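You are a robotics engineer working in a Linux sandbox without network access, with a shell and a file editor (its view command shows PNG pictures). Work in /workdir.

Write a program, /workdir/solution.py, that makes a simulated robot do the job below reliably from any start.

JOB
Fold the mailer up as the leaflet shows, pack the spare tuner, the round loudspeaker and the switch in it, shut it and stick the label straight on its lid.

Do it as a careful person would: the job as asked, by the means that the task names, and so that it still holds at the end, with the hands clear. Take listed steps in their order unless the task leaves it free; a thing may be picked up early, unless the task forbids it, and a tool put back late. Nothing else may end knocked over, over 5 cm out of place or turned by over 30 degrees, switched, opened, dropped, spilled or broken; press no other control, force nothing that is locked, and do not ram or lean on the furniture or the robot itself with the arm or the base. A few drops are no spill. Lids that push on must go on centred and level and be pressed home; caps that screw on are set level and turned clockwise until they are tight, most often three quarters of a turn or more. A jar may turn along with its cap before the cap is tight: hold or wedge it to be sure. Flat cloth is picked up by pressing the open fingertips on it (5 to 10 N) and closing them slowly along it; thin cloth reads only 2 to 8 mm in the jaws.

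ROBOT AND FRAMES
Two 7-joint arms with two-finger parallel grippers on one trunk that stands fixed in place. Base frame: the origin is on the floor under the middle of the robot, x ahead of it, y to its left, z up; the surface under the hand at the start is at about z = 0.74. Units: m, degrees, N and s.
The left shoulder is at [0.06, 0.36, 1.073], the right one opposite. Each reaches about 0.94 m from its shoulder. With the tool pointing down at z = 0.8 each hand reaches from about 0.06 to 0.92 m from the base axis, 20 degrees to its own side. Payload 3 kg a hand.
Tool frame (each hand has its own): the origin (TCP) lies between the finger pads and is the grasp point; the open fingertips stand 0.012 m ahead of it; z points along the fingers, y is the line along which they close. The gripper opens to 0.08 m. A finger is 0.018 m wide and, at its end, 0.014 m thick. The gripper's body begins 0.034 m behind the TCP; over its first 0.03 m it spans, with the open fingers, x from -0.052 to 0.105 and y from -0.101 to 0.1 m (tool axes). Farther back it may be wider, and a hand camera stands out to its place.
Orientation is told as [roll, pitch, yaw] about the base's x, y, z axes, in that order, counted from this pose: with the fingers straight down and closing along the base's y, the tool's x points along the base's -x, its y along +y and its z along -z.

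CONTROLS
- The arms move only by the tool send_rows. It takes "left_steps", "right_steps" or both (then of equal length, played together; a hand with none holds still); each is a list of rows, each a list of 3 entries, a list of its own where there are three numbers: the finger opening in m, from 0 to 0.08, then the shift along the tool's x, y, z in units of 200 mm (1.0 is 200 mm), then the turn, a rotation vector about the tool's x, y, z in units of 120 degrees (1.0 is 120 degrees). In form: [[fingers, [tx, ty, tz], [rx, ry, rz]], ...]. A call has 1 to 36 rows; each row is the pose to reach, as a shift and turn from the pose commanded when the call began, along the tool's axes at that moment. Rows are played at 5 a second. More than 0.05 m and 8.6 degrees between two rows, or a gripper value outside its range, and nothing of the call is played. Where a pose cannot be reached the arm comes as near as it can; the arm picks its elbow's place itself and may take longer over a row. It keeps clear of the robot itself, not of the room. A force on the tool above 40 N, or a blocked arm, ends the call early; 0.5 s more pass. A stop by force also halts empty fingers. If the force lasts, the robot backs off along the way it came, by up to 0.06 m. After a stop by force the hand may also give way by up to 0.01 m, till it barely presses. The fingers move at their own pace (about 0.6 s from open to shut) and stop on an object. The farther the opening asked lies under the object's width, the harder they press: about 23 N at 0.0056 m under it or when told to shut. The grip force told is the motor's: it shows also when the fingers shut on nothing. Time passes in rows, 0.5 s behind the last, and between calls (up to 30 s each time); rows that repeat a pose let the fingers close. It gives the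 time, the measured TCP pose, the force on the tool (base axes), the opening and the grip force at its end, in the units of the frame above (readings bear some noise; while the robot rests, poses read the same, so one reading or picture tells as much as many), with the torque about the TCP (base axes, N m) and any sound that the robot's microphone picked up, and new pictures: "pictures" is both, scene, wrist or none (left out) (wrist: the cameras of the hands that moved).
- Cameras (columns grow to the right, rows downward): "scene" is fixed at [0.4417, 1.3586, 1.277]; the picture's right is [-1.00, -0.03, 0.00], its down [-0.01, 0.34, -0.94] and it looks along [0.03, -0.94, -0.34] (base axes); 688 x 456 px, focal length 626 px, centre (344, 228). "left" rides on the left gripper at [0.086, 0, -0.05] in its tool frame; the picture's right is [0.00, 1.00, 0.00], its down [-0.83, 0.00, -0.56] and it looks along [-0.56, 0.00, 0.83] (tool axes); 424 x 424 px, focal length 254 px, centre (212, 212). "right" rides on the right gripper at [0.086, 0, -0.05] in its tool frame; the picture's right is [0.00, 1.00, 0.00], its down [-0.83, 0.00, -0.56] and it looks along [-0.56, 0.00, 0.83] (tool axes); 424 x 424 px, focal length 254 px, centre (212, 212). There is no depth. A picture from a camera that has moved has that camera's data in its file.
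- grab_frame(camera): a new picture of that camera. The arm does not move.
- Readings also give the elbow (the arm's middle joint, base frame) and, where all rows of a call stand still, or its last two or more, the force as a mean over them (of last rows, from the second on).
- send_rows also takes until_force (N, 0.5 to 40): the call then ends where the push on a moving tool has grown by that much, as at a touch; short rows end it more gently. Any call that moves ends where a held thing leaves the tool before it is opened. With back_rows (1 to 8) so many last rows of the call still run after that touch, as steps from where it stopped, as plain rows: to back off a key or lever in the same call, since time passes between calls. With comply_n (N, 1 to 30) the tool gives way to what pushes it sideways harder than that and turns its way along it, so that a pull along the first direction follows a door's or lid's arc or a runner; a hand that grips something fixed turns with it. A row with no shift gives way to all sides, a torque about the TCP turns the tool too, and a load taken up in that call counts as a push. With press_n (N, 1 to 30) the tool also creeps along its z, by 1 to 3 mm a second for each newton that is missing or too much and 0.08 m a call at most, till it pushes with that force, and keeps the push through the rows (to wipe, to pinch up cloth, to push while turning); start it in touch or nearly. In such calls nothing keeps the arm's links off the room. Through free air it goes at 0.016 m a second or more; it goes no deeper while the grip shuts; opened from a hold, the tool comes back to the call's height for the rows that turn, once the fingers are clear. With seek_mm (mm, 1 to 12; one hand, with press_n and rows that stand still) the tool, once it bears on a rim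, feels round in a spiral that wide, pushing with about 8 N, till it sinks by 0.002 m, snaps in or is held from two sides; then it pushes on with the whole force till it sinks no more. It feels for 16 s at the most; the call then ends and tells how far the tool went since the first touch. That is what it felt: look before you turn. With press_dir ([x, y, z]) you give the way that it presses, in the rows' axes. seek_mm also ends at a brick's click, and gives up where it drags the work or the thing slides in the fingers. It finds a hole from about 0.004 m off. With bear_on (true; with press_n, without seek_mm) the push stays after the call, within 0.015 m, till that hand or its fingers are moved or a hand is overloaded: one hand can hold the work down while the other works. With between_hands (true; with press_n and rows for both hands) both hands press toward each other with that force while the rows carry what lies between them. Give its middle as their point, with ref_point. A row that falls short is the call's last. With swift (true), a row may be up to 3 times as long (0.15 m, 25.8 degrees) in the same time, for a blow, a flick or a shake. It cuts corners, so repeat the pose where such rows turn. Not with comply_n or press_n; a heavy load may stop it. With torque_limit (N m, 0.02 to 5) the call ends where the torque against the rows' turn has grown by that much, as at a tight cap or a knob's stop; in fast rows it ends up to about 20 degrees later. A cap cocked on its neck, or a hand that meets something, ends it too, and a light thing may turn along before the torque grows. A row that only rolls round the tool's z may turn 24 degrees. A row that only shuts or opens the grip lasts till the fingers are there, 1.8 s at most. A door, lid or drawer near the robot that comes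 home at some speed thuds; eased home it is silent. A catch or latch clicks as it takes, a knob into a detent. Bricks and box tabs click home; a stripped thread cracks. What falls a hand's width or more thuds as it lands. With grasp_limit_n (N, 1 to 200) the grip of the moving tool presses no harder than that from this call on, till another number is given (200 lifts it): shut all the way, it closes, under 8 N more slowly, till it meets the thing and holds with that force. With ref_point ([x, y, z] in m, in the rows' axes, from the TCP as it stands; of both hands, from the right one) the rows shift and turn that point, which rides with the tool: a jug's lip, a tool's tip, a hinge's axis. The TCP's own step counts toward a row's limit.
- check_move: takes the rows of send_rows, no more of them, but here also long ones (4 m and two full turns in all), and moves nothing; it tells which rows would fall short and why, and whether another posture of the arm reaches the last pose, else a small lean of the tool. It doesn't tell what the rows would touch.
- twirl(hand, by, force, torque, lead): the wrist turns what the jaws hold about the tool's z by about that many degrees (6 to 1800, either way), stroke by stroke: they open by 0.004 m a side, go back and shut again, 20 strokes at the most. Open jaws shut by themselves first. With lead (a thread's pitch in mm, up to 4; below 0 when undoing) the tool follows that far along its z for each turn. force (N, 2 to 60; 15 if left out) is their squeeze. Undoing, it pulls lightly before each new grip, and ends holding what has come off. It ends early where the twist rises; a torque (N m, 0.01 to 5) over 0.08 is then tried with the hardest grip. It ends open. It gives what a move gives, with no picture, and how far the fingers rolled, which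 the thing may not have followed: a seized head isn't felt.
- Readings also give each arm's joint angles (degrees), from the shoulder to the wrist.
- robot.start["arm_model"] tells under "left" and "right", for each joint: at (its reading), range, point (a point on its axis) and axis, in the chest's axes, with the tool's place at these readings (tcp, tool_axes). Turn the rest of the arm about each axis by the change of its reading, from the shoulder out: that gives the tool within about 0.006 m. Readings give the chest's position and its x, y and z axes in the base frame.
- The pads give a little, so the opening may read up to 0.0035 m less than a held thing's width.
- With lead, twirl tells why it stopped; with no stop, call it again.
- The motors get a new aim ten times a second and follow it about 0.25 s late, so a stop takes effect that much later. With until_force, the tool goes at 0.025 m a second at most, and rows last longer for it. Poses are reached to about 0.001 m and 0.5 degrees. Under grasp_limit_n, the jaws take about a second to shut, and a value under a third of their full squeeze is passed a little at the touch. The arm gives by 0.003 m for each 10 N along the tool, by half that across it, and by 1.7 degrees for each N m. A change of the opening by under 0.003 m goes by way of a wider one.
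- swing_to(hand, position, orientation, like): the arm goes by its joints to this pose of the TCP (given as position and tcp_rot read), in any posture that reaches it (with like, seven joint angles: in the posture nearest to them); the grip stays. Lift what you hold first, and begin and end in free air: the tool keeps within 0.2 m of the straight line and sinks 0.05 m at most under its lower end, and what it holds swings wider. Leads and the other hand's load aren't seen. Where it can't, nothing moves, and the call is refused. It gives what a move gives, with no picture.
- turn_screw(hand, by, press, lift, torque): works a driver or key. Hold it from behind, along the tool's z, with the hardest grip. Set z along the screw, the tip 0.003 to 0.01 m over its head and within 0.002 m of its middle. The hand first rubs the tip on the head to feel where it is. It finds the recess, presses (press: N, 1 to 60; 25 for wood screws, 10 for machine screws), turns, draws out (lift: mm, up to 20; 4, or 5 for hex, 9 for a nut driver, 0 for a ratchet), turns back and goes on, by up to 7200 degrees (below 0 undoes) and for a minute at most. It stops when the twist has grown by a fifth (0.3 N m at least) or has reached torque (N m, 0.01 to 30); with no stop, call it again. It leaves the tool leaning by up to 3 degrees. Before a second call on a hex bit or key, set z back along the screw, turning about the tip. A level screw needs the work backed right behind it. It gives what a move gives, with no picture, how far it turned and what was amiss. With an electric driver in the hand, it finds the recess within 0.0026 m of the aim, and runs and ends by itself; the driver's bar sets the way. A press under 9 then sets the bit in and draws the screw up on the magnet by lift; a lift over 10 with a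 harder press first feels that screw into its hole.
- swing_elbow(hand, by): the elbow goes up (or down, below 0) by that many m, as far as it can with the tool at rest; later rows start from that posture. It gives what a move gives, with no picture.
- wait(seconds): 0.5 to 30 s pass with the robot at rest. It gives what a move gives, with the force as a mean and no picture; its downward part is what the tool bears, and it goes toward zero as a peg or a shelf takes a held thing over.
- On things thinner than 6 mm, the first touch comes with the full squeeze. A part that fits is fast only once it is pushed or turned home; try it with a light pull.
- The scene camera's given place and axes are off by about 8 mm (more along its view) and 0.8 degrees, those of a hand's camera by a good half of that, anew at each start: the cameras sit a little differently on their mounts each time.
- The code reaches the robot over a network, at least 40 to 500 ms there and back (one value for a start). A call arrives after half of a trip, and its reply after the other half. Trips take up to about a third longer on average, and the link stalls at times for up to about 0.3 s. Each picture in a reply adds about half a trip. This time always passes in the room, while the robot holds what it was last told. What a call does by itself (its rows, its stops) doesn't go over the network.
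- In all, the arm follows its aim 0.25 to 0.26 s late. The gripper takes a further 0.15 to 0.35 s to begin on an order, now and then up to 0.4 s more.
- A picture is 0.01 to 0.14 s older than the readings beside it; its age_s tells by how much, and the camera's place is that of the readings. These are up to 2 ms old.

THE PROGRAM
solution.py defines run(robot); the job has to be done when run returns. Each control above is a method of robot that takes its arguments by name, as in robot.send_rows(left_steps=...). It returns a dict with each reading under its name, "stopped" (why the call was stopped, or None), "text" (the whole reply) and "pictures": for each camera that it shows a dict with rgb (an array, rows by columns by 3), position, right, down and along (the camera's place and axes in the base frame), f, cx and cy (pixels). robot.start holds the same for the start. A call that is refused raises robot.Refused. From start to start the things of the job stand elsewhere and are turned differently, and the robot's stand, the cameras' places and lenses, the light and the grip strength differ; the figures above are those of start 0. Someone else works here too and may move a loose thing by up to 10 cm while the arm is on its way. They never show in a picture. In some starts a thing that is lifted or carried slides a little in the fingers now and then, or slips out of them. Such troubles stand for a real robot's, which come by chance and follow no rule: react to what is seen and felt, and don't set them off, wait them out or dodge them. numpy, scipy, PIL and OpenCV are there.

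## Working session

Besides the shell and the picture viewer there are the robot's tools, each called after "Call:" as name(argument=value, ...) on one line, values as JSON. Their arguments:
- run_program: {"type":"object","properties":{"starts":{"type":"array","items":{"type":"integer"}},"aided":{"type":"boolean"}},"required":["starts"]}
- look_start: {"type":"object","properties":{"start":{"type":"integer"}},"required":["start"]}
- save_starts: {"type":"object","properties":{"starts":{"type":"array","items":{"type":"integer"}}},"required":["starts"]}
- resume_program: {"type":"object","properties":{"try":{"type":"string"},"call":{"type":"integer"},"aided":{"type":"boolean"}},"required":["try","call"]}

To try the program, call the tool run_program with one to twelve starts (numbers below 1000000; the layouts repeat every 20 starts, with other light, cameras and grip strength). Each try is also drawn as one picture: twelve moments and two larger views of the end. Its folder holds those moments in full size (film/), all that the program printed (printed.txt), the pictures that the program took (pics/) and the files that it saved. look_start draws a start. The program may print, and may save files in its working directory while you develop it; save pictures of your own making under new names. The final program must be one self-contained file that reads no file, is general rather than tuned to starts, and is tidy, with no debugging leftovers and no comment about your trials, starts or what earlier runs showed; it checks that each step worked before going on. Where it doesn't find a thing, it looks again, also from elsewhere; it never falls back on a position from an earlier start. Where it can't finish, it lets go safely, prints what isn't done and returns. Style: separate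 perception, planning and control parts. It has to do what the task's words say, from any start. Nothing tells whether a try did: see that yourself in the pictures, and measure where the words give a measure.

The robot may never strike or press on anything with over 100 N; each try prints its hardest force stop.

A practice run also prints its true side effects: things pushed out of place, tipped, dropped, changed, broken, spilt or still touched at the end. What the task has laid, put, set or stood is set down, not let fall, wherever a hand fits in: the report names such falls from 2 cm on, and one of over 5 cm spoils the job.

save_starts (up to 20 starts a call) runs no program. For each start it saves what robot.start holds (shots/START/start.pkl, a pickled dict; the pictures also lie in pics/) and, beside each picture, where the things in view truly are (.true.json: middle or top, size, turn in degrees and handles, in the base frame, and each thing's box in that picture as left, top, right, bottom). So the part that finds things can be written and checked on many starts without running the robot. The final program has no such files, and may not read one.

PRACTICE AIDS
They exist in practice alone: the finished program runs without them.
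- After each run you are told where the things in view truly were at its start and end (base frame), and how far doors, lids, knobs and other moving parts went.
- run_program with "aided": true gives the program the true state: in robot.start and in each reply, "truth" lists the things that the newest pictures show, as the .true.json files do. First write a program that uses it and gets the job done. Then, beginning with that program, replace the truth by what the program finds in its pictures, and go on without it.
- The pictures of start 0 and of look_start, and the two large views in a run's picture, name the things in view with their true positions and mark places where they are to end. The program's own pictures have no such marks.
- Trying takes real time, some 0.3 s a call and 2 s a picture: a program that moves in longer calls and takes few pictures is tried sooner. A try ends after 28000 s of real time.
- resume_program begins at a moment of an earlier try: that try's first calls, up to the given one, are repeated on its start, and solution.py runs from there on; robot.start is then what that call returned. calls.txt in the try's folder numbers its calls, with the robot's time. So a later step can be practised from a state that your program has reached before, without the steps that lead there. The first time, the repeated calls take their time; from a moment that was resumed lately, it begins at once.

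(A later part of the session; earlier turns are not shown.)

```bash
cd /workdir && sed -n 331,641p src/steps.py; cat dev/t1.py dev/build.py dev/ed.py dev/sum.sh dev/lg.sh
```

```text
            self.go({side: tilt}, speed=60, spin=20, rest=2)
            self.report('tilted', side)
            self.arms.wait(10)
            self.go({side: [*tilt[::-1], shifted(hold, grip=0)]}, speed=60, spin=20, rest=2)
            self.angles[side + ' outer wall'] = 24
        self.let_go(side)
        self.park(side)
        self.grip_wall(anchor, anchor_hold, partner=self.box.place(reach))
        self.shift(anchor, z=-3, speed=10)
        self.enter(side, reach, later=[on_side(side, pinch_pose(24))])
        self.go({side: rise[1:]}, speed=60, rest=2)
        self.report('90', side + ' ' + anchor, 'scene')
        self.roll(side, [(10, 12), (25, 30), (40, 45), (55, 60), (70, 70), (85, 70)])
        self.arms.wait(6)
        self.roll(side, [(95, 70), (105, 66), (112, 50), (125, 44), (132, 40)])
        if side == 'right':
            self.arms.wait(4)
            self.roll(side, [(125, 44), (113, 49)])
        self.let_go(anchor)
        if side == 'right':
            self.enter(anchor, upright)
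            self.go({anchor: upright[1:]}, speed=40, rest=2)
        else:
            self.park(anchor)
        self.lock(side)
        if side == 'right':
            self.shift(anchor, y=40, z=20)
        self.angles.update({side + ' outer wall': 90, side + ' wall top': 90, side + ' inner wall': 90, 'back wall': 86,
                            'front wall': 88, side + ' front ear': 90, side + ' back ear': 90})

    def roll(self, side, stages, pitch=0.0):
        self.go({side: on_side(side, [roll_pose(*stage, pitch) for stage in stages])}, speed=40, rest=2)
        self.report(stages[-1], side + ' ' + OTHER[side])

    def lock(self, side):
        """Pinch the rolled wall flat, and slide down on it till its tabs click into the floor."""
        def pinch(z, **options):
            self.go({side: on_side(side, pinch_pose(z))}, speed=12, rest=4, **options)
            self.report(('pinch', z, self.arms.clicks), side)

        self.roll(side, [(135, 40), (143, 34)], 4)
        for grips in ((31, 28), (24, 20), (16, 12)):
            path = [make_pose((BASE_X + 2, -2, 41), (-90, 4, 12), grip, (0, -grip / 2, -7)) for grip in grips]
            self.go({side: on_side(side, path)}, speed=8, spin=15, rest=3)
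            self.report(grips, side)
        pinch(32, grasp_limit_n=16)
        pinch(29, grasp_limit_n=5)
        depth = 24.0
        for _ in range(9):
            pinch(depth)
            if self.arms.clicks >= 2:
                break
            depth -= np.clip(0.35 * (34 - self.force(side)[2]), -1, 3)
        locked = self.arms.clicks > 0
        self.shift(side, z=4, speed=12)
        self.shift(side, grip=24 if locked else 70, rest=3, grasp_limit_n=200)
        self.shift(side, z=60)

    def seat_side(self, side):
        """Press on top of the side wall till both of its tabs have clicked home."""
        spots = [on_side(side, press_pose(BASE_X - 6, y, (-90, 0, 0), 0, WALL + CARD + 1)) for y in (-14, 12, -32)]
        self.park(OTHER[side])
        self.enter(side, shifted(np.array(spots), z=6))
        for spot, newtons in zip(spots, (24, 30, 30)):
            self.go({side: [raised(self.here(side), spot[2] + 6), shifted(spot, z=6)]}, speed=60)
            self.press(side, spot, newtons)
            if self.arms.clicks >= 2:
                break
        self.shift(side, z=40)
        log('   clicks', self.arms.clicks)
        self.arms.clicks = 0

    def level(self, point):
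        """How high the ground is at this place: on the board, in the mailer or on the table."""
        on_board = (np.abs(self.board.to_local(point)[:2]) < (75, 120)).all()
        return TABLE + BOARD.thickness * on_board + CARD * in_mailer(self.box, point)

    def find_part(self, name, hand):
        """Look for a part on its board; failing that, on the way to the mailer, in it and round it."""
        for share, distance, reach in ((0, 340, 190), (0.55, 420, 190), (1, 340, 80), (1, 460, 240)):
            middle = self.board.origin + share * (self.box.origin - self.board.origin)
            postures = ((180, -10, 0), (90, -10, 0)) if share < 1 else ((180, 10, 0), (90, 15, 0))
            part = find_part([self.sight(hand, middle, distance, posture) for posture in postures], name, middle, reach, self.level)
            if part:
                return part
        raise Trouble(f'the {name} is not to be seen')

    def make_room(self, point):
        """Drag the mailer away from a point that a hand has to reach down to."""
        hand = 'right' if self.box.to_local(point)[0] < 0 else 'left'
        hold = side_hold(hand)
        self.room.add('reach', Frame(point, self.box.yaw), 130, 130, 300)
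        try:
            self.take_wall(hand, hold, [{hand: [hold]}, {'left': [make_pose((0, 0, 30), (-90, 0, 0), 60)]}], SIDE_WALL)
        finally:
            del self.room.blocks['reach']
        self.leave_side_wall(hand)
        self.park('right')

    def pack(self, name):
        """Set the part on the mailer's floor, and see that it lies there."""
        hand = 'left'
        self.park(OTHER[hand])
        part = self.find_part(name, hand)
        if in_mailer(self.box, part.frame.origin):
            return
        if in_the_way(self.box, part.frame.origin):
            self.make_room(part.frame.origin)
        carry = self.pick_up(hand, name, part)
        self.go({hand: [*carry[1:-1], shifted(carry[-1], z=45)]})
        self.check_grip(hand, 16, 64, 'the ' + name)
        self.arms.move({hand: self.box.place(carry[-1])}, until_force=4, rest=1)
        self.report('down', hand)
        self.shift(hand, grip=self.arms.opening(hand) + 6, rest=3)
        self.shift(hand, z=90, speed=80)
        self.part_left(name)
        self.rise(hand)
        if not lies_at(self.picture(hand), self.box, carry[-1][:3] * (1, 1, 0.7)):
            raise Trouble(f'the {name} is not seen in the mailer')

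    def pick_up(self, hand, name, part):
        """Grip the part in the way that suits the arm best, and tell the path on which to carry it."""
        def path(grip):
            return carry_path(name, grip, part.frame, self.box)

        grip = min(range(len(PARTS[name]['grips'])),
                   key=lambda grip: self.postures(hand, from_above(self.box.place(path(grip))))[0][0] + 0.1 * grip)
        self.enter(hand, [shifted(path(grip)[0], z=90, grip=80), *path(grip)])
        part = confirm([self.picture(hand)], part)
        if not part:
            raise Trouble(f'the {name} has moved')
        self.part_seen(name, part)
        self.go({hand: shifted(path(grip)[0], z=40)})
        self.go({hand: path(grip)[0]}, speed=25, rest=1, until_force=6)
        self.shift(hand, grip=0, rest=3)
        self.report('held', hand)
        self.check_grip(hand, 16, 64, 'the ' + name)
        return shifted(path(grip), grip=0)

    def fold_wing(self, side):
        anchor = OTHER[side]
        self.room.blocks.pop('parts', None)
        hold = side_hold(anchor)
        path = on_side(side, [shifted(wing_pose(0, 14), x=20), wing_pose(0, 14), *[wing_pose(angle) for angle in span(0, 160, 8)]])
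        self.take_wall(anchor, hold, [{anchor: [hold], side: path[::3]}], SIDE_WALL)
        self.shift(anchor, z=-2, speed=10)
        self.enter(side, path)
        self.go({side: path[1:]}, speed=70, rest=2)
        self.report('160', side + ' ' + anchor)
        self.arms.wait(8)
        self.go({side: on_side(side, [*[wing_pose(angle, 2) for angle in span(160, 80, 10)], wing_pose(80, 30)])}, speed=70)
        self.shift(side, x=30 * SIDE[side])
        self.leave_side_wall(anchor)
        self.angles[side + ' lid wing'] = 95

    def leave_side_wall(self, hand):
        self.shift(hand, grip=30, rest=2)
        self.shift(hand, y=-20, z=50)

    def crease_tuck(self):
        """Start the tuck flap's crease, at a place that has room for shutting and labelling too."""
        hold, path = side_hold('left'), [fork_pose(angle, 6) for angle in span(0, 80, 8)]
        work = [{'left': [hold], 'right': path[::3]}, {'left': [lid_pose(36, 8), lid_pose(90)]},
                {'right': [tuck_pose(*stage) for stage in (TUCK_ALONE + TUCK_GUIDED)[::2]]}]
        grip = label_grips(self.room, self.models, self.label, Frame((480, 0, TABLE), -90))[0]
        self.take_wall('left', hold, work + [{hand: poses} for hand, poses in label_work(*grip).items()], SIDE_WALL)
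        self.shift('left', z=-2, speed=10)
        self.enter('right', [shifted(path[0], z=55, grip=40), *path])
        self.go({'right': shifted(path[0], grip=40)}, speed=80)
        self.go({'right': path[0]}, rest=3)
        self.go({'right': path}, rest=4)
        self.report('80', 'left right')
        self.go({'right': path[:3:-1]})
        self.go({'right': fork_pose(36, 30)}, rest=2)
        self.shift('right', y=-35, z=48)
        self.leave_side_wall('left')
        self.angles['tuck flap'] = 31

    def shut(self):
        """One hand bends the tuck flap and steers it behind the front wall; the other brings the lid down."""
        self.park('left')
        self.enter('right', [tuck_pose(*TUCK_ALONE[0], 10), *[tuck_pose(*stage) for stage in TUCK_ALONE + TUCK_GUIDED]],
                   partner=self.box.place([lid_pose(68)]))
        self.go({'right': [tuck_pose(*stage) for stage in TUCK_ALONE]}, speed=50, rest=2)
        self.report('alone', 'right', 'scene')
        self.enter('left', [lid_pose(36, 8)], later=[lid_pose(42)])
        for part in (TUCK_GUIDED[:3], TUCK_GUIDED[3:5], TUCK_GUIDED[5:]):
            self.go({'right': [tuck_pose(*stage) for stage in part], 'left': [lid_pose(lid) for lid, _ in part]}, speed=40, rest=2)
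            self.report(part[-1], 'right left', 'scene')
        self.go({'right': shifted(self.here('right'), y=-12, z=6), 'left': lid_pose(72)}, speed=30, rest=2)
        self.go({'right': shifted(self.here('right'), y=-30, z=40), 'left': lid_pose(76)}, speed=60)
        for lid in (84, 90, 94):
            self.go({'left': lid_pose(lid)}, speed=20, rest=2)
            self.report(lid, 'left')
        self.arms.wait(10)
        self.shift('left', z=60, speed=30)
        self.angles.update({'back wall': 90, 'lid': 90, 'tuck flap': 90, 'left lid wing': 92, 'right lid wing': 92})

    def find_label(self, hand):
        for distance, posture in ((260, (180, -10, 0)), (420, (180, -10, 0)), (420, (270, -10, 0))):
            views = [self.sight(hand, self.label.origin, distance, posture)]
            label = confirm(views, find_label(views))
            if label:
                return label.frame
        raise Trouble('the label is not to be seen')

    def stick_label(self):
        self.park('left')
        self.label = self.find_label('right')
        hand, slope, swing = self.reach_label()
        self.peel_label(hand, slope, swing)
        self.lay_label(hand, label_work(hand, slope, swing))
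        self.dab_label(OTHER[hand])

    def reach_label(self):
        """Choose a hand and a slant that suit both the feeder and the lid, and go above the label."""
        for hand, slope, swing in label_grips(self.room, self.models, self.label, self.box):
            path = self.label.place(label_approach(slope, swing))
            model = self.models[hand]
            self.park(OTHER[hand], model.outline(model.postures(from_above(path), None, self.room)[0][1][::3]))
            with suppress(Trouble):
                self.hover(hand, self.box.local(path))
                return hand, slope, swing
        raise Trouble('no hand reaches the label')

    def peel_label(self, hand, slope, swing):
        def go(poses, **options):
            self.go({hand: self.box.local(self.label.place(poses))}, **options)

        path = label_approach(slope, swing)
        go(path[:2])
        go(path[2:], speed=20, rest=2)
        held = shifted(path[-1], y=1, z=-1)
        go([shifted(held, grip=8)], rest=2)
        go([shifted(held, grip=0)], rest=4)
        self.label_report('gripped', hand)
        go([shifted(held, y=-2, z=10, grip=0)], speed=10, rest=2)
        self.label_report('pull', hand)
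        for _ in range(60):
            if np.linalg.norm(self.arms.force(hand)) < 1.5:
                break
            self.arms.wait(2)
        self.label_report('waited', hand)
        go([shifted(held, y=-2, z=60, grip=0)], speed=15)
        self.label_report('up', hand)

    def lay_label(self, hand, work):
        """The other hand presses the label's far edge on, so that the pad comes off its glue."""
        presser = OTHER[hand]
        (pose,), (hold,) = work[hand], work[presser]
        self.enter(hand, [shifted(pose, z=60), shifted(pose, z=9)], partner=self.box.place([hold]))
        self.go({hand: shifted(pose, z=9)}, speed=15, rest=2)
        self.label_report('laid', hand, self.box.moved(*LABEL_PLACE.origin))
        self.enter(presser, [shifted(hold, y=30, z=25), shifted(hold, z=6)])
        self.go({presser: shifted(hold, z=6)}, speed=40)
        self.press(presser, hold, 9)
        self.go({hand: shifted(pose, z=11, grip=6)}, rest=3)
        self.go({hand: [shifted(pose, y=-back, z=11 + 0.7 * back, grip=6) for back in (1, 2, 4, 8, 16, 25)]}, speed=6, rest=2)
        self.label_report('off', hand, self.box.moved(*LABEL_PLACE.origin))
        self.shift(presser, z=30)
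        self.shift(hand, y=-20, z=30)

    def dab_label(self, hand):
        self.park(OTHER[hand])
        spots = [LABEL_PLACE.place(press_pose(x, y + 3, (-90, 0, 0), 0, 0)) for y in (21, 0, -21) for x in (0, -26, 26)]
        self.enter(hand, [shifted(spot, z=12) for spot in spots])
        for spot in spots:
            self.go({hand: [raised(self.here(hand), spot[2] + 12), shifted(spot, z=12), shifted(spot, z=3)]}, speed=60)
            self.press(hand, spot, 11)
        self.shift(hand, z=40, speed=40)
        self.label_report('dabbed', hand, self.box.moved(*LABEL_PLACE.origin))

    def attempt(self, title, action, goal, looker):
        """Do a step and look at the result, till the creases named in the goal stand within their bounds."""
        self.failed_at = []
        for _ in range(3):
            trouble = None
            try:
                action()
                self.withdraw()
            except (Trouble, self.arms.robot.Refused) as error:
                trouble = error
                log('TROUBLE', error, self.arms.joints('left'), self.arms.joints('right'))
                self.retreat()
            if goal or trouble:
                self.locate(looker, goal)
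            wrong = [name for name, (low, high) in goal.items() if not low < self.angles[name] < high]
            if not wrong and not trouble:
                return
            print(f'{title}: {trouble or "not as it should be: " + ", ".join(wrong)}')
            if goal and not wrong:
                return
            self.failed_at.append(self.box)
        raise Trouble('three attempts failed')

    def steps(self):
        """Per step: its title, its action, the bounds of the crease angles after it, and the hand that looks at them."""
        steps = [('raise the front wall', self.raise_front_wall, {'front wall': (68, 110)}, 'left'),
                 ('raise the back wall', self.raise_back_wall, {'back wall': (66, 100)}, 'left')]
        for side in ('right', 'left'):
            goal = {f'{side} {wall} ear': (65, 135) for wall in ('front', 'back')}
            steps.append((f'fold the {side} ears', partial(self.fold_ears, side), goal, 'right'))
        for side in ('right', 'left'):
            steps.append((f'close the {side} side', partial(self.close_side, side), {side + ' outer wall': (78, 102)}, 'left'))
            steps.append((f'press the {side} side home', partial(self.seat_side, side), {}, 'left'))
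        steps += [('pack the ' + name, partial(self.pack, name), {}, 'left') for name in PARTS]
        steps += [(f'fold the {side} wing', partial(self.fold_wing, side), {side + ' lid wing': (70, 125)}, 'left')
                  for side in HANDS]
        return steps + [('crease the tuck flap', self.crease_tuck, {'tuck flap': (15, 90)}, 'right'),
                        ('shut the lid', self.shut, {'lid': (85, 100)}, 'right'),
                        ('stick the label on', self.stick_label, {}, 'right')]
def run(robot):
    job = begin(robot); steps = job.steps(); names = [s[0] for s in steps]
    try:
        if not STATE:
            job.survey()
            if TRUTH: log('   survey', offset(job))
        for s in steps[names.index(STATE['name']) if STATE else 0:]:
            mark(job, s[0])
            if UNTIL and UNTIL in s[0]: return
            job.attempt(*s)
        mark(job, 'end')
    except Trouble as e:
        log('GAVE UP', e)
    job.retreat()
import sys,json,glob
# build.py tail.py [until=title] [run:start:title ...]
tail=sys.argv[1]; sts=[]; until=None
for a in sys.argv[2:]:
    if a.startswith('until='): until=a[6:]; continue
    r,s,t=a.split(':'); d=glob.glob(f'/workdir/runs/{int(r):03d}_start{s}')+glob.glob(f'/workdir/runs/{int(r):03d}_start{s}_*'); d=d[0]
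    st=[json.loads(l) for l in open(d+'/marks.txt') if t in json.loads(l)['name']][0]; sts.append(st)
    print('resume',d.replace('/workdir/',''),st['call'],st['name'])
parts=[open(f'/workdir/src/{n}.py').read() for n in('geom','percep','plan','ctl','steps')]
src=''.join(parts)+f'\nSTATES={sts!r}\nUNTIL={until!r}\n'+open('/workdir/dev/dbg.py').read()+open(tail).read()
compile(src,'s','exec'); open('/workdir/solution.py','w').write(src)
class Ed:
    def __init__(s,n): s.f=f'/workdir/{n}' if '/' in n else f'/workdir/src/{n}.py'; s.t=open(s.f).read()
    def r(s,a,b):
        assert s.t.count(a)==1,(s.f,s.t.count(a),a); s.t=s.t.replace(a,b); return s
    def between(s,a,b,new):
        assert s.t.count(a)==1,(s.f,s.t.count(a),a); i=s.t.index(a); j=s.t.index(b,i+1) if b else len(s.t); s.t=s.t[:i]+new+s.t[j:]; return s
    def w(s): open(s.f,'w').write(s.t)
# sum.sh run [pattern]
for x in /workdir/runs/$1*; do echo "#### $(basename $x)"; grep -E "${2:-^==|LOCATED|TROUBLE|GAVE|survey|refused|posture|  #|seen|lies}" $x/log.txt | sed 's/ \+/ /g' | cut -c1-${W:-170}; tail -n 5 $x/printed.txt | grep -A5 -i "error\|Traceback"; done
# lg.sh dir from-title [n lines]
grep -v "place \[" /workdir/runs/$1/log.txt | sed 's/ \+/ /g' | cut -c1-${W:-200} | sed -n "/== $2/,\$p" | head -${3:-40}
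```

```bash
cd /workdir && cat src/percep.py; cat dev/dbg.py
```

```text
class View:
    """A hand camera's picture. `mount` is how the camera sits off its told place, and how its blur shifts edges."""

    def __init__(self, picture, mount):
        self.mount = mount
        self.position = 1000 * np.array(picture['position'])
        self.axes = np.array([picture['right'], picture['down'], picture['along']])
        self.lens = np.array([[picture['f'], 0, picture['cx'] - 0.5], [0, picture['f'], picture['cy'] - 0.5], [0, 0, 1]])
        self.rgb = np.float32(picture['rgb'])
        rows, columns = np.indices(self.rgb.shape[:2])
        self.blind = (rows > 280) & (np.abs(columns - picture['cx']) > 90)
        self.blind[[0, -1]] = self.blind[:, [0, -1]] = True

    def camera(self, mount=None):
        """The projection matrix and the camera's true place."""
        mount = self.mount if mount is None else mount
        return self.lens @ turn(mount[3:6], 1) @ self.axes, self.position + mount[:3] @ self.axes

    def project(self, points, mount=None):
        matrix, position = self.camera(mount)
        scaled = (points - position) @ matrix.T
        return scaled[..., :2] / np.maximum(scaled[..., 2:], 20)

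    def ground(self, pixels, height):
        """The points at this height that these pixels show."""
        matrix, position = self.camera()
        rays = np.insert(np.asarray(pixels, float), 2, 1, -1) @ np.linalg.inv(matrix).T
        return position + rays * ((height - position[2]) / rays[..., 2])[..., None]

    def channel(self, blend, blur):
        """A blend of the log colours; not a number where the fingers are."""
        return np.where(self.blind, np.nan, np.log(cv2.GaussianBlur(self.rgb, (0, 0), blur) + 6) @ np.float32(blend))


def sample(image, pixels):
    pixels = np.float32(pixels)
    return cv2.remap(image, pixels[..., 0], pixels[..., 1], cv2.INTER_LINEAR, borderMode=cv2.BORDER_REPLICATE)


def silhouette(view, thing):
    """The rim points on the thing's outline in this view: their indices, their pixels and the outward normals."""
    pixels = view.project(thing.rims())
    corner = np.clip(pixels.min((0, 1)), -400, 400) - 8
    mask = np.zeros(np.int32(np.clip(pixels.max((0, 1)) - corner + 9, 9, 1200))[::-1], np.uint8)
    for faces in thing.faces():
        lower, upper = np.int32(8 * (view.project(faces) - corner))
        for polygon in (lower, upper, *np.stack([lower, upper, np.roll(upper, 1, 0), np.roll(lower, 1, 0)], 1)):
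            cv2.fillPoly(mask, [polygon], 255, shift=3)
    along = pixels[:, 2] - pixels[:, 1]
    normals = along[:, ::-1] * (1, -1) / (np.linalg.norm(along, axis=1, keepdims=True) + 1e-9)
    index, normals = np.tile(np.arange(len(pixels)), 2), np.r_[normals, -normals]
    face = np.int32(((pixels[index, 1] - pixels[index, 0]) * normals).sum(1) > 0)
    probes = pixels[index, face, None] - corner + normals[:, None] * vec(-2, 2.5, 5)[:, None]
    inside, *outside = sample(mask, probes).T > 127
    keep = inside & ~np.any(outside, 0)
    return (index[keep], face[keep]), pixels[index, face][keep], normals[keep]


def search(views, thing, xs, ys, yaws, reach):
    """The place on this grid at which the thing's outline shows the most contrast, probed `reach` mm to either side."""
    origins = np.stack(np.meshgrid(xs, ys, thing.frame.origin[2]), -1).reshape(-1, 3)
    scores = np.zeros((len(yaws), len(origins)))
    for view in views:
        index, pixels, normals = silhouette(view, thing)
        points = thing.rims()[index]
        outward = view.ground(pixels + normals, points[:, 2]) - points
        outward *= reach / np.linalg.norm(outward, axis=1, keepdims=True)
        probes = thing.frame.to_local([points - outward, points + outward])[:, ::len(points) // 100 + 1]
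        image, (matrix, position) = view.channel(thing.shape.blend, 0.7 + reach / 10), view.camera()
        shifts = np.float32(matrix @ (origins - position).T)
        for k, yaw in enumerate(yaws):
            u, v, w = np.float32(matrix @ yaw_matrix(yaw) @ probes.reshape(-1, 3).T)[..., None] + shifts[:, None]
            w = np.maximum(w, 20)
            inside, outside = np.split(cv2.remap(image, u / w, v / w, cv2.INTER_NEAREST, borderMode=cv2.BORDER_REPLICATE), 2)
            scores[k] += np.nan_to_num(np.clip(inside - outside, -0.4, 0.4)).mean(0)
    k, best = np.unravel_index(scores.argmax(), scores.shape)
    return Thing(thing.shape, Frame(origins[best], yaws[k]), thing.angles)


def narrow(views, thing, shift, swing, step):
    """Search round the thing's place, so far and by so many degrees to either side."""
    (x, y, _), yaw = thing.frame.origin, thing.frame.yaw
    radius = np.linalg.norm((thing.rims() - thing.frame.origin)[..., :2], axis=2).mean()
    return search(views, thing, span(x - shift, x + shift, step), span(y - shift, y + shift, step),
                  span(yaw - swing, yaw + swing, np.degrees(step / radius)), step)


def edges(view, thing, radius):
    """For the outline's points in sight: their indices, the normals, how far out the edge is, and its contrast."""
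    index, pixels, normals = silhouette(view, thing)
    offsets = np.arange(-radius - 3, radius + 3.1, 0.5)
    lines = pixels[:, None] + offsets[:, None] * normals[:, None]
    beside = [lines + side * normals[:, None, ::-1] * (1, -1) for side in (-1.2, 0, 1.2)]
    image = view.channel(thing.shape.blend, 0.7)
    profile = np.mean([sample(image, line) for line in beside], 0)
    colours = np.mean([sample(view.rgb, line) for line in beside], 0)
    contrast = np.nan_to_num(profile[:, 2:-10] - profile[:, 10:-2])
    rough = (contrast * np.exp(-0.5 * (offsets[6:-6] / (radius + 1)) ** 2)).argmax(1)
    rows, window = np.arange(len(rough))[:, None], rough[:, None] + np.arange(1, 11)
    steep = np.linalg.norm(colours[rows, window + 1] - colours[rows, window], axis=2)
    weight = np.maximum(steep - 0.4 * steep.max(1, keepdims=True), 1e-6) ** 2
    found = (weight * (offsets[window] + 0.25)).sum(1) / weight.sum(1)
    seen = np.isfinite(profile).all(1)
    return ((index[0][seen], index[1][seen]), pixels[seen], normals[seen], found[seen],
            contrast[rows[:, 0], rough][seen])


MOUNT_SPREAD = vec(5, 5, 5, 0.6, 0.6, 0.6, 0.5)


def fit(views, thing, slack=(), calibrate=False, radii=(6, 4, 3, 2, 2)):
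    """Move the thing, and bend the creases named in `slack`, till its outline meets the edges in all the views."""
    slack, shape, guess = dict(slack), thing.shape, thing
    mounts = list({id(view.mount): view.mount for view in views}.values()) if calibrate else []
    spread = np.r_[30, 30, 10, list(slack.values()), np.tile(MOUNT_SPREAD, len(mounts))]
    values = np.concatenate([np.zeros(3 + len(slack)), *mounts])

    def unpack(values):
        angles = {name: guess.angles.get(name, 0.0) + change for name, change in zip(slack, values[3:])}
        trial = dict(zip(map(id, mounts), values[3 + len(slack):].reshape(-1, len(MOUNT_SPREAD))))
        return Thing(shape, guess.frame.moved(values[0], values[1], 0, values[2]), {**guess.angles, **angles}), trial

    def misfits(values, found):
        thing, trial = unpack(values)
        rims, parts = thing.rims(), []
        for view, (index, pixels, normals, offsets, contrast) in zip(views, found):
            mount = trial.get(id(view.mount), view.mount)
            error = ((view.project(rims[index], mount) - pixels) * normals).sum(1) + mount[6] - offsets
            parts.append(error[contrast > 0.15])
        return np.concatenate([*parts, values / spread])

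    for radius in radii:
        found = [edges(view, thing, radius) for view in views]
        values = optimize.least_squares(misfits, values, args=(found,), loss='cauchy', f_scale=radius / 4,
                                        x_scale=spread, diff_step=None, max_nfev=5).x
        thing, trial = unpack(values)
        for mount in mounts:
            mount[:] = trial[id(mount)]
    return thing


def agreement(views, thing, panels=None, tolerance=1.5):
    """Of the outline's points in sight (on these panels), the share that has an edge close by."""
    close = []
    for view in views:
        index, _, _, offsets, contrast = edges(view, thing, 2)
        chosen = np.isin(thing.shape.owner[index[0]], panels or list(thing.shape.panels))
        close.extend(((np.abs(offsets - view.mount[6]) < tolerance) & (contrast > 0.15))[chosen])
    return sum(close) / (len(close) + 5)


def find_blank(views):
    blank = Thing(BLANK, Frame((450, 0, TABLE), -90))
    blank = search(views, blank, span(250, 700, 10), span(-350, 350, 10), np.arange(0, 360, 5), 10)
    return narrow(views, blank, 12, 5, 4)


def find_board(views):
    board = Thing(BOARD, Frame((500, 350, TABLE), 0))
    board = search(views, board, span(250, 850, 8), span(100, 650, 8), np.arange(0, 180, 5), 8)
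    return fit(views, narrow(views, board, 9, 5, 3))


def find_label(views):
    """The label on its feeder; it juts out towards the robot."""
    label = Thing(LABEL, Frame((450, -350, TABLE + FEEDER.thickness), -90))
    label = search(views, label, span(230, 700, 5), span(-620, -50, 5), span(-160, -20, 7), 5)
    return fit(views, narrow(views, label, 6, 7, 2), radii=(4, 3, 2, 2))


def find_leaflet(views):
    leaflet = Thing(LEAFLET, Frame((680, 0, TABLE), -90), {'slab': LEAFLET_SLOPE})
    leaflet = search(views, leaflet, span(520, 900, 8), span(-320, 320, 10), span(-126, -54, 2), 10)
    return fit(views, narrow(views, leaflet, 12, 2, 4))


def confirm(views, thing, least=0.7):
    """The thing, fitted to these views, if they show it about there."""
    thing = fit(views, thing, radii=(5, 3, 2, 2))
    return thing if agreement(views, thing, tolerance=3) > least else None


def best_bend(views, thing, name):
    """The thing with this crease at the angle that gives its outline the most contrast."""
    images, options = [view.channel(thing.shape.blend, 1.0) for view in views], []
    for angle in range(0, 101, 4):
        bent, score = Thing(thing.shape, thing.frame, {**thing.angles, name: angle}), 0.0
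        for view, image in zip(views, images):
            _, pixels, normals = silhouette(view, bent)
            inside, outside = sample(image, [pixels - 3 * normals, pixels + 3 * normals])
            score += np.nansum(np.clip(inside - outside, -0.3, 0.3) - 0.1)
        options.append((score - abs(angle - thing.angles.get(name, 0)) / 100, bent))
    return max(options, key=lambda option: option[0])[1]


def ear_angle(views, mailer, name):
    """An ear that is folded in lies inside the outline, but shows its corrugated rim there; otherwise it counts as flat."""
    _, _, (way, _), outline = PANELS[name]
    rim = [(way * reach, np.sign(outline[0][1]) * 104, CARD / 2) for reach in span(98, 118, 2)]
    images = [cv2.morphologyEx(np.nan_to_num(view.channel(LIGHT, 0.6)), cv2.MORPH_GRADIENT, np.ones((5, 5))) for view in views]
    options = [(0.25, 0)]
    for angle in range(80, 111, 3):
        points = mailer.frame.to_base(MAILER.bent({name: rim}, {**mailer.angles, name: angle})[name])
        options.append((min(sample(image, view.project(points)[None]).mean() for view, image in zip(views, images)), 95))
    return max(options)[1]


def find_mailer(views, mailer, doubtful):
    """The partly folded mailer: near its last place or, failing that, farther off and with other angles."""
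    ears = [name for name in doubtful if name.endswith('ear')]
    doubtful = [name for name in doubtful if name not in ears]
    slack = {name: 5.0 for name in PANELS
             if name in doubtful or mailer.angles.get(name) and not name.endswith(('ear', 'top', 'inner wall'))}
    if 'back wall' in slack:
        slack.update({'lid': 3.0, 'tuck flap': 3.0})
    guesses = [({}, (16, 6, 4)), ({}, (130, 40, 8))]
    guesses += [({name: angle}, (130, 40, 8)) for name in doubtful for angle in (0, 25, 50, 80)]
    if 'back wall' in doubtful:
        guesses.insert(1, ({'base': 19, 'back wall': 19}, (24, 8, 4)))
    options = []
    for angles, extent in (*guesses, ({}, (260, 90, 9))):
        found = narrow(views, Thing(MAILER, mailer.frame, {**mailer.angles, **angles}), *extent)
        for name in doubtful:
            found = best_bend(views, found, name)
        found = fit(views, found, slack, radii=(9, 6, 4, 3, 2, 2))
        options.append((agreement(views, found), found))
        if options[-1][0] > 0.7:
            break
    found = max(options, key=lambda option: option[0])[1]
    found.angles.update({name: ear_angle(views, found, name) for name in ears})
    return found


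def find_part(views, name, middle, reach, level):
    """A part within reach of a point; `level` tells how high the ground is at a place."""
    part = Thing(PART_SHAPES[name], Frame((*middle[:2], level(middle)), 0))
    xs, ys = (span(value - reach, value + reach, 4) for value in middle[:2])
    part = search(views, part, xs, ys, [0] if name == 'loudspeaker' else range(0, 180, 10), 4)
    part.frame.origin[2] = level(part.frame.origin)
    part = confirm(views, narrow(views, part, 6, 10, 2))
    return along_lever(views, part) if part and name == 'switch' else part


def along_lever(views, switch):
    """The switch with its x axis along its red lever, if it shows one."""
    ends = switch.frame.to_base([[(way * x, 0, 11) for x in range(20, 32, 2)] for way in (1, -1)])
    reds = [sample(view.channel(RED, 0.7), view.project(ends)) for view in views]
    ahead, behind = np.nan_to_num(np.mean(reds, (0, 2)))
    log('   lever %.2f %.2f' % (ahead, behind))
    switch.frame = switch.frame.moved(yaw=180 * (behind > ahead))
    return switch if abs(ahead - behind) > 0.4 else None


def lies_at(view, box, point):
    """Whether something that has not the card's colour lies at this point in the mailer."""
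    def colours(middle, half_x, half_y):
        grid = np.stack(np.meshgrid(span(-half_x, half_x, 2), span(-half_y, half_y, 2), 0), -1)[:, :, 0]
        return sample(image, view.project(box.to_base(middle + grid)))

    image = view.channel(DULL, 1)
    log('   lies_at', np.nanpercentile(colours(point, 9, 9) - np.nanmedian(colours((0, 0, CARD), 80, 50)), [25, 50, 75]).round(2).tolist())
    return np.mean(colours(point, 9, 9) > np.nanmedian(colours((0, 0, CARD), 80, 50)) + 0.22) > 0.3


def table_edge(views, axis, places, along):
    """Of these places on an axis, the one where the table's red-brown begins."""
    points = np.stack(np.meshgrid(places, along, TABLE, indexing='ij'), -1)[:, :, 0][..., [axis, 1 - axis, 2]]
    step = 10 * np.eye(3)[axis]
    gains = []
    for view in views:
        image = view.channel(RED, 1.2)
        gains.append(sample(image, view.project(points + step)) - sample(image, view.project(points - step)))
    gains = np.nan_to_num(np.clip(np.concatenate(gains, 1), -0.3, 0.3)).sum(1)
    return places[gains.argmax()]


import json
np.set_printoptions(precision=1, suppress=True, linewidth=200)
def log(*a):
    with open('log.txt', 'a') as f: print(*a, file=f)
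DIG = [0]; TRUTH = {}; CALL = [0]; STATE = {}; SEEN = {}
_note = Arms.note
def note(self, r):
    CALL[0] += 1
    extra = [l for l in r['text'].split('\n') if not (l.split(':')[0].replace('left_', '').replace('right_', '') in ('clock', 'position', 'tcp_rot', 'ft_force', 'mean force', 'moment', 'gripper_width', 'gripper_force', 'joint angles', 'elbow', 'chest position', 'chest axes', 'taken', 'stops so far', 'still pressing with', 'head pan, tilt') or 'joints allow' in l)]
    if extra: log('  #', CALL[0], ' | '.join(extra)[:300])
    for t in r.get('truth') or []: TRUTH[t['name']] = t; SEEN[t['name']] = CALL[0]
    return _note(self, r)
Arms.note = note
_follow = Arms.can_follow
def follow(self, *a): CALL[0] += 1; return _follow(self, *a)
Arms.can_follow = follow
_swing = Arms.swing
def swing(self, *a):
    ok = _swing(self, *a); CALL[0] += REFUSED * (not ok); return ok
Arms.swing = swing; REFUSED = 1
def panel_points(n, a, p): return MAILER.bent({n: np.array(p, float)}, a)[n]
def short(n): return ''.join(x[0] for x in n.split())
def true_angles(): return {n[7:]: t['now'] for n, t in TRUTH.items() if 'now' in t and n.startswith('mailer ')}
def angles():
    return ' '.join(short(n) + ('' if SEEN['mailer ' + n] == CALL[0] else '?') + f"={a:.0f}" for n, a in sorted(true_angles().items()) if abs(a) > 2.5 and SEEN['mailer ' + n] == CALL[0])
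def true_box():
    A = [(0, 0)]; B = [TRUTH['mailer']['centre'][:2]]
    piv = {'front wall': (0, -53.5), 'back wall': (0, 53.5), 'left outer wall': (-93.2, 0), 'right outer wall': (93.2, 0)}
    cur = true_angles()
    for sd, sg in SIDE.items():
        piv.update({sd + ' back ear': (sg * 90, 81.8), sd + ' front ear': (sg * 90, -81.8), sd + ' inner wall': (sg * 155.1, 0), sd + ' wall top': (sg * 148.2, 0), sd + ' lid wing': (sg * 82, 158.7)})
    piv.update({'lid': (0, 108.5), 'tuck flap': (0, 212)})
    for n, p in piv.items():
        if SEEN.get('mailer ' + n) == SEEN['mailer']:
            q = n; ok = True
            while PANELS[q][0] != 'base':
                q = PANELS[q][0]; ok &= SEEN.get('mailer ' + q) == SEEN['mailer']
            if ok: A.append(panel_points(n, cur, (*p, 1.5))[:2]); B.append(TRUTH['mailer ' + n]['pivot'][:2])
    A = np.array(A); B = np.array(B) * 1000; a = A - A.mean(0); b = B - B.mean(0)
    yaw = np.degrees(np.arctan2((a[:, 0] * b[:, 1] - a[:, 1] * b[:, 0]).sum(), (a * b).sum())) if len(A) > 3 else TRUTH['mailer']['yaw']
    o = B.mean(0) - yaw_matrix(yaw)[:2, :2] @ A.mean(0)
    return Frame((*o, 740), yaw)
def offset(job):
    t = true_box(); d = job.box.to_local(t.origin)
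    return f"d({d[0]:.1f},{d[1]:.1f},{wrap(t.yaw - job.box.yaw):.1f})"
def report(self, tag, hand=None, picture=None):
    if picture and TRUTH:
        for p in picture.split(): self.arms.look(p)
    s = f'[{CALL[0]}] {tag}'
    for h in (hand or '').split():
        s += f' {h[0]}:{self.box.local(self.arms.pose(h))[:3]} F{self.force(h)} g{self.arms.opening(h):.1f}'
    if 'mailer' in TRUTH: s += f" | {offset(self)} z{TRUTH['mailer']['centre'][2] * 1000 - 741.5:.0f} " + angles()
    log(re.sub(r'\[ +', '[', re.sub(' +', ' ', s)))
Worker.report = report
def dump(job):
    f = lambda t: t and [t.origin.tolist(), t.yaw]
    return dict(call=CALL[0], clock=job.arms.reading['clock'], aim={h: job.arms.aim[h].tolist() for h in HANDS}, box=f(job.box), truth=TRUTH, angles=job.angles, mounts={h: m.tolist() for h, m in job.mounts.items()},
                board=f(job.board), label=f(job.label), leaflet=f(job.room.leaflet), edge=job.room.edge_x, wall=job.room.wall_y, extra={k: v for k, v in vars(job).items() if k in ('glare',)})
def mark(job, name):
    with open('marks.txt', 'a') as f: print(json.dumps(dict(dump(job), name=name), default=float), file=f)
    log('==', name, 'call', CALL[0], 'clock', job.arms.reading['clock'])
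def located(self, views, mailer):
    s = f'[{CALL[0]}] LOCATED {agreement(views, mailer):.2f} '; E = mailer.angles
    with open('looks.txt', 'a') as f: print(json.dumps(dict(dump(self), true=[true_box().origin.tolist(), true_box().yaw] if TRUTH else None, before=BEFORE, places=[v.position.tolist() for v in views]), default=float), file=f)
    if 'mailer' in TRUTH:
        T = true_angles(); t = true_box(); d = mailer.frame.to_local(t.origin)
        s += f"d({d[0]:.1f},{d[1]:.1f},{wrap(t.yaw - mailer.frame.yaw):.1f}) " + ' '.join(f"{short(n)}={T[n]:.0f}/{E.get(n, 0):.0f}" for n in T if n in BEFORE['doubtful'] or abs(T[n] - E.get(n, 0)) > 15)
        if np.linalg.norm(d) > 3 or abs(wrap(t.yaw - mailer.frame.yaw)) > 2: s += ' BAD BOX'
    else: s += ' '.join(f'{short(n)}={E.get(n, 0):.0f}' for n in BEFORE['doubtful'])
    log(s)
Job.located = located; BEFORE = {}; _locate = Job.locate
def locate(self, hand, doubtful=()):
    BEFORE.update(box=[self.box.origin.tolist(), self.box.yaw], angles=dict(self.angles), doubtful=list(doubtful)); return _locate(self, hand, doubtful)
Job.locate = locate
def begin(robot):
    job = Job(robot)
    if robot.start['clock'] > 5:
        STATE.update(min(STATES, key=lambda s: sum(np.linalg.norm(np.array(s['aim'][h][:3]) - job.arms.aim[h][:3]) for h in HANDS) + abs(s.get('clock', robot.start['clock']) - robot.start['clock']))); CALL[0] = STATE['call']
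        TRUTH.update(STATE['truth']); SEEN.update({n: -1 for n in TRUTH})
        job.arms.aim = {h: np.array(v) for h, v in STATE['aim'].items()}; job.box = Frame(*STATE['box']); job.angles = STATE['angles']
        for h in HANDS: job.mounts[h][:] = STATE['mounts'][h]
        vars(job).update(STATE.get('extra', {}))
        job.room.wall_y = STATE['wall']; job.furnish(Frame(*STATE['board']), Frame(*STATE['label']), Frame(*STATE['leaflet']), STATE['edge'])
    for t in robot.start.get('truth') or []: TRUTH[t['name']] = t; SEEN[t['name']] = CALL[0]
    return job
def planned(self, hand, joints, strain):
    if strain > 2: log('   posture', hand, joints.round(), 'strain %.1f' % strain, self.models[hand].worst)
Worker.planned = planned
def true_part(name):
    t = [v for k, v in TRUTH.items() if k.endswith(name)][0]
    return Frame((t['centre'][0] * 1000, t['centre'][1] * 1000, t['foot_top_z'][0] * 1000), t['yaw'] + (90 if name == 'tuner' else 0))
def part_seen(self, name, part):
    if TRUTH: t = true_part(name); log('   seen', name, t.to_local(part.frame.origin), round(wrap(part.frame.yaw - t.yaw), 1))
def part_left(self, name):
    if TRUTH: t = true_part(name); log('   lies', name, self.box.to_local(t.origin), round(wrap(t.yaw - self.box.yaw)))
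def label_report(self, tag, hand, F=None):
    F = F or self.label; A = self.arms
    s = f'[{CALL[0]}] {A.reading["clock"]} {tag} {F.local(A.pose(hand))[:3]} F{F.axes.T @ A.force(hand)} g{A.opening(hand):.1f}'
    if TRUTH:
        A.look(hand); t = TRUTH['label']; s += f" label {F.to_local(vec(*t['centre']) * 1000)} {wrap(t['yaw'] - F.yaw):.0f} tilt {t.get('tilt')} {t['foot_top_z']}"
    log(s)
Job.part_seen = part_seen; Job.part_left = part_left; Job.label_report = label_report
```

```bash
cd /workdir && cat dev/t2.py; for d in runs/071*; do echo $d; cut -c1-170 $d/log.txt | grep -v place | head -24; done | head -90; cat dev/dry.py
```

```text
def run(robot):
    job = begin(robot); job.survey(); A = job.arms
    lifter, x, azimuth = front_wall_grips(job.room, job.models, job.box)[0]
    holder, (near, hold) = OTHER[lifter], front_wall_holds(x, azimuth)
    job.park(lifter)
    path = [shifted(prise_pose(0, 60, x, azimuth), z=6), prise_pose(45, 50, x, azimuth)]
    job.enter(holder, [shifted(near, z=6)], partner=job.box.place(path)); job.enter(lifter, path)
    P = prise_pose(0, 60, x, azimuth); hand = lifter
    for up in (0.6, 1.0, 1.4, 1.8, 0.6, 1.0, 1.4, 1.0):
      try:
        if job.force(holder)[2] < 20:
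            job.go({holder: shifted(near, z=6)}, speed=30); job.press(holder, near, 26)
        job.go({lifter: shifted(P, z=3)}, speed=20)
        job.go({lifter: shifted(P, z=up + 0.5)}, speed=5, rest=2)
        z0 = job.box.local(A.pose(hand))[2] - TIP
        job.shift(hand, y=3, z=up - z0, speed=5, rest=2); z1 = job.box.local(A.pose(hand))[2] - TIP
        job.shift(hand, y=4.5, speed=5, rest=2)
        for _ in range(6):
            missing = 19.5 + job.force(hand)[1]
            if missing < 1.5: break
            job.shift(hand, y=min(0.45 * missing, 3.5), speed=5, rest=2)
        job.report(f'up {up} z {z0:.1f} {z1:.1f}', lifter)
        job.shift(hand, z=6, speed=14, rest=2)
        job.report(f'    lifted {true_angles()["front wall"]:.1f}', lifter)
        job.shift(hand, z=-4, speed=14)
      except Trouble as e: log(e)
      job.go({lifter: shifted(P, z=4)}, speed=20)
    job.retreat()
runs/071_start12
   lifter [(9.2, 'left', -55, -90), (11.9, 'left', -40, 90), (16.1, 'left', -28, -90)]
   posture right [ -57.   33.  107.  134.  -19.   64. -100.] strain 2.8 [0.  0.  0.  0.  0.  0.  0.1 0.  0.1 0. ]
   posture left [ 63. -34.   0. 158.   0.  56.  47.] strain 2.1 [1.3 0.  0.2 0.  0.  0.  0.4 0.1 0.  0. ]
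[36] pressed r:[-28. 29. 16.7] F[6.1 -5.6 27.6] g80.0 | d(-0.2,-1.0,0.3) z-0 
  # 41 stopped in row 3 (right hand): the force on the tool passed its limit at 40 N (the readings are from after the stop); the commanded pose is now the measured one
stopped in row 3 (right hand): the force on the tool passed its limit at 40 N (the readings are from after the stop); the commanded pose is now the measured one
[47] pressed r:[-28.7 30.7 16.6] F[4.4 -0.8 23.5] g80.0 | d(-0.2,1.8,0.3) z-0 
[55] up 1.0 z 2.0 0.2 l:[-56.4 -111.6 12.8] F[-3.4 -19.4 5.1] g0.1 | d(-1.4,5.6,-0.0) z-0 
[56] lifted 4.2 l:[-56.8 -110.8 16.5] F[-3.4 -14.2 -0.4] g0.1 | d(-1.5,6.0,-0.2) z-0 fw=4
[66] up 1.4 z 2.1 0.9 l:[-56.4 -109.3 12.5] F[-2.8 -19.7 2.7] g0.1 | d(-2.0,7.2,-0.8) z-0 
[67] lifted 5.4 l:[-56.8 -108.5 16.9] F[-2.4 -18. -0.5] g0.1 | d(-2.0,7.5,-0.8) z-0 fw=5
[78] up 1.8 z 2.3 2.4 l:[-56.2 -107.8 12.9] F[-1.5 -19.6 2.4] g0.1 | d(-2.4,7.8,-1.0) z-0 
[79] lifted 5.1 l:[-56.3 -107.9 18.1] F[-2.4 -17.5 0.2] g0.1 | d(-2.3,7.8,-1.1) z-0 fw=5
[89] up 0.6 z 1.0 1.0 l:[-55. -109.1 12.3] F[0.3 -19.2 4.8] g0.1 | d(-2.7,7.1,-1.0) z-0 
[90] lifted 5.1 l:[-56.6 -106.3 17. ] F[-1.7 -12.6 -1.1] g0.1 | d(-2.9,8.7,-2.0) z-0 fw=5
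[101] up 1.0 z 1.7 0.9 l:[-55.7 -106.1 12.5] F[-1. -20.8 5.8] g0.1 | d(-3.2,8.7,-2.1) z-0 
[102] lifted 5.3 l:[-56.3 -105.4 17.1] F[-0.1 -15.7 -0.8] g0.1 | d(-3.3,9.1,-2.5) z-0 fw=5
[113] up 1.4 z 1.7 1.8 l:[-56.3 -105.5 13. ] F[-1. -18.8 2.4] g0.1 | d(-3.5,9.3,-2.7) z-0 
[114] lifted 5.2 l:[-56.5 -104.8 18.1] F[-0.4 -15.1 -0.6] g0.1 | d(-3.6,9.7,-2.8) z-0 fw=5
[125] up 1.0 z 1.6 0.6 l:[-55.8 -105.7 12.6] F[-0.9 -19.8 2.8] g0.1 | d(-3.6,9.0,-2.8) z-0 
[126] lifted 4.6 l:[-56.3 -104.5 16.8] F[-1.1 -15.7 -0.8] g0.1 | d(-3.7,9.4,-3.1) z-0 fw=5
runs/071_start5
   lifter [(3.1, 'right', 40, 90), (3.1, 'right', 28, -90), (3.1, 'right', 55, -90)]
[38] pressed l:[-9.7 29.3 16.7] F[-8.3 -3.4 23.8] g79.8 | d(-0.4,0.6,-0.1) z-0 
[46] up 0.6 z 1.3 0.7 r:[41.2 -111.6 12.4] F[2.4 -18.7 6. ] g0.2 | d(0.5,5.0,0.5) z-0 
[47] lifted 3.3 r:[41.5 -111. 15.5] F[4.3 -15. -0.5] g0.2 | d(0.7,5.5,0.5) z-0 fw=3
[57] up 1.0 z 1.9 0.9 r:[40.6 -110.5 12.6] F[2.5 -19.6 4.4] g0.2 | d(0.8,6.1,0.7) z-0 
[58] lifted 4.4 r:[41.3 -109.4 16.3] F[4.3 -14.7 -0.6] g0.2 | d(1.1,6.8,0.7) z-0 fw=4
[68] up 1.4 z 2.3 1.4 r:[40.2 -109.5 12.8] F[2.7 -18.8 6.1] g0.2 | d(1.1,6.8,0.7) z-0 
[69] lifted 4.4 r:[40.5 -109. 17.1] F[2.5 -14.5 -0.2] g0.2 | d(1.3,7.0,0.9) z-0 fw=4
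[79] up 1.8 z 2.6 1.8 r:[40.6 -108.9 13.2] F[2.1 -18.8 6.5] g0.2 | d(1.2,7.0,1.1) z-0 
[80] lifted 4.9 r:[41.3 -108.2 17.9] F[3.5 -14.6 0. ] g0.2 | d(1.4,7.6,1.3) z-0 fw=5
[90] up 0.6 z 1.6 0.4 r:[40.3 -109. 12.4] F[0.8 -18.7 6.1] g0.2 | d(1.6,7.3,1.3) z-0 
[91] lifted 4.8 r:[40.7 -108.5 16.3] F[2.1 -14.2 -0.2] g0.2 | d(1.7,7.4,1.3) z-0 fw=5
[102] up 1.0 z 1.4 1.6 r:[41.1 -107.5 12.5] F[2.4 -18.6 3.7] g0.2 | d(1.8,8.2,1.9) z-0 
[103] lifted 4.1 r:[41.6 -106.2 16.4] F[4.3 -15.1 -0.7] g0.2 | d(2.1,9.1,2.3) z-0 fw=4
  # 114 stopped in row 4 (left hand): the force on the tool passed its limit at 40 N (the readings are from after the stop); the commanded pose is now the measured one
stopped in row 4 (left hand): the force on the tool passed its limit at 40 N (the readings are from after the stop); the commanded pose is now the measured one
[121] pressed l:[-7.6 35.5 16.4] F[-5.7 -2.3 25.4] g80.1 | d(2.5,14.1,2.4) z-0 
[131] up 1.0 z 1.6 0.3 r:[40.4 -99.8 12.5] F[2.5 -16.4 5.3] g0.2 | d(3.2,15.6,2.7) z-0 
[132] lifted 5.3 r:[41.1 -98.9 17.5] F[1.7 -10.1 -0.8] g0.2 | d(3.3,16.4,2.8) z-0 fw=5
# kinematic dry run: python dev/dry.py start...
import sys,os,inspect,time,pickle,numpy as np
sys.path.insert(0,'/workdir/dev'); os.chdir('/workdir')
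from maps import things
R=pickle.load(open('dev/rooms.pkl','rb')); SRC=open('solution.py').read(); VERB=os.environ.get('V')
def dry(s):
    G={}; exec(compile(SRC,'/workdir/solution.py','exec'),G); r=R[s]; F=G['Frame']; A=G['Arms']; J=G['Job']; W=G['Worker']; OUT=[]
    st=pickle.load(open(f'shots/{s}/start.pkl','rb')); G['TRUTH'].update({k:v for k,v in things(s).items() if not k.startswith('mailer')})
    Q={h:np.array(st[h+'_joint angles']) for h in G['HANDS']}
    class Fake: start=st
    SKIP=('go','travel','shift','press','rise','enter','hover','park','grip_wall','let_go','<module>')
    def who(): f=[f for f in inspect.stack(0)[2:] if f.function not in SKIP][0]; return f.function
    WORST={}
    def worst(k,v): WORST[k]=min(WORST.get(k,99),round(v))
    def move(self,paths,speed=200.,spin=35.,rest=0,**o):
        paths={h:np.atleast_2d(np.array(p,float)) for h,p in paths.items()}; rows=self.rows(paths,min(speed,100),min(spin,25)); w=who()
        for h in rows:
            q=Q[h][None]; m=job.models[h]; sub=rows[h][::max(2,len(rows[h])//30)]+rows[h][-1:]
            if 'label' not in w and w!='pack':
                c=job.room.clearance(G['hand_points'](sub)).min()
                if c<6: worst(f'{w}:{h[0]}:room',c)
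            if w=='take_wall' and speed==80 and spin==20:
                c=min(job.room.clearance(F(p[:3]-G['yaw_matrix'](p[3]-job.here(h)[3])@job.here(h)[:3],p[3]-job.here(h)[3]).to_base(G['card_points'](job.angles))).min() for p in sub)
                if c<6: worst('drag',c)
            for p in sub:
                q,pts,Jc,e=m.approach(q,p,3); mg=np.minimum(q-m.limits[:,0],m.limits[:,1]-q).min()
                if mg<3: worst(f'{w}:{h[0]}:limit',mg)
                ap=G['gap_between'](m.outline(q[0]),job.models[G['OTHER'][h]].outline(Q[G['OTHER'][h]]))[0]
                if ap<int(os.environ.get('AP',10)): worst(f'{w}:apart',ap)
            Q[h]=q[0]; self.aim[h]=rows[h][-1].copy()
    def swing(self,h,p,q): Q[h]=q; self.aim[h]=np.r_[p[:6],self.aim[h][6]]; return True
    A.swing=swing; A.joints=lambda s,h:Q[h]; A.move=move; A.wait=A.look=lambda *a:None; A.can_follow=lambda *a:True
    A.pose=(lambda old:lambda s,h: s.aim[h].copy() if h in s.aim else old(s,h))(A.pose)
    A.force=lambda s,h: np.array([0,0,0.1]); W.force=lambda s,h:np.array([0,-17,20.]); W.press=lambda s,h,p,n=0:s.go({h:p}); W.check_grip=lambda *a:None
    W.report=J.part_seen=J.part_left=J.label_report=lambda *a,**k:None; W.picture=lambda *a:None
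    G['log']=lambda *a: OUT.append(' '.join(map(str,a))) if VERB or a[0].strip() in('lifter','label grips') else None
    def planned(self,h,q,strain):
        if strain>3: OUT.append(f'   strain {who()} {h} {strain:.1f} {self.models[h].worst}')
    W.planned=planned
    def locate(self,hand,d=()):
        self.park(G['OTHER'][hand])
        for p in((180,5,0),(180+90*G['SIDE'][hand],5,0)): self.sight(hand,self.box.to_base((0,30,20)),400,p)
    J.locate=locate; J.find_label=lambda s,h:s.label; G['confirm']=lambda v,t:t
    def fp(self,n,h):
        t=G['true_part'](n); return G['Thing'](G['PART_SHAPES'][n],t)
    J.find_part=fp
    job=J(Fake()); job.box=F(*r['box']); job.room.wall_y=r['wall']; job.furnish(F(*r['board']),F(*r['label']),F(*r['leaflet']),r['edge'])
    print('start',s); t0=time.time()
    for stp in job.steps()[:int(os.environ.get('N',99))]:
        job.attempt(*stp)
        pl=np.r_[job.box.origin[:2],job.box.yaw].round().astype(int).tolist()
        if WORST or OUT or VERB: print(' ',stp[0],pl,WORST or '',*['\n'+o for o in OUT])
        WORST.clear(); OUT.clear()
    print('  %.0f s'%(time.time()-t0),flush=True)
for s in sys.argv[1:]: dry(int(s))
```

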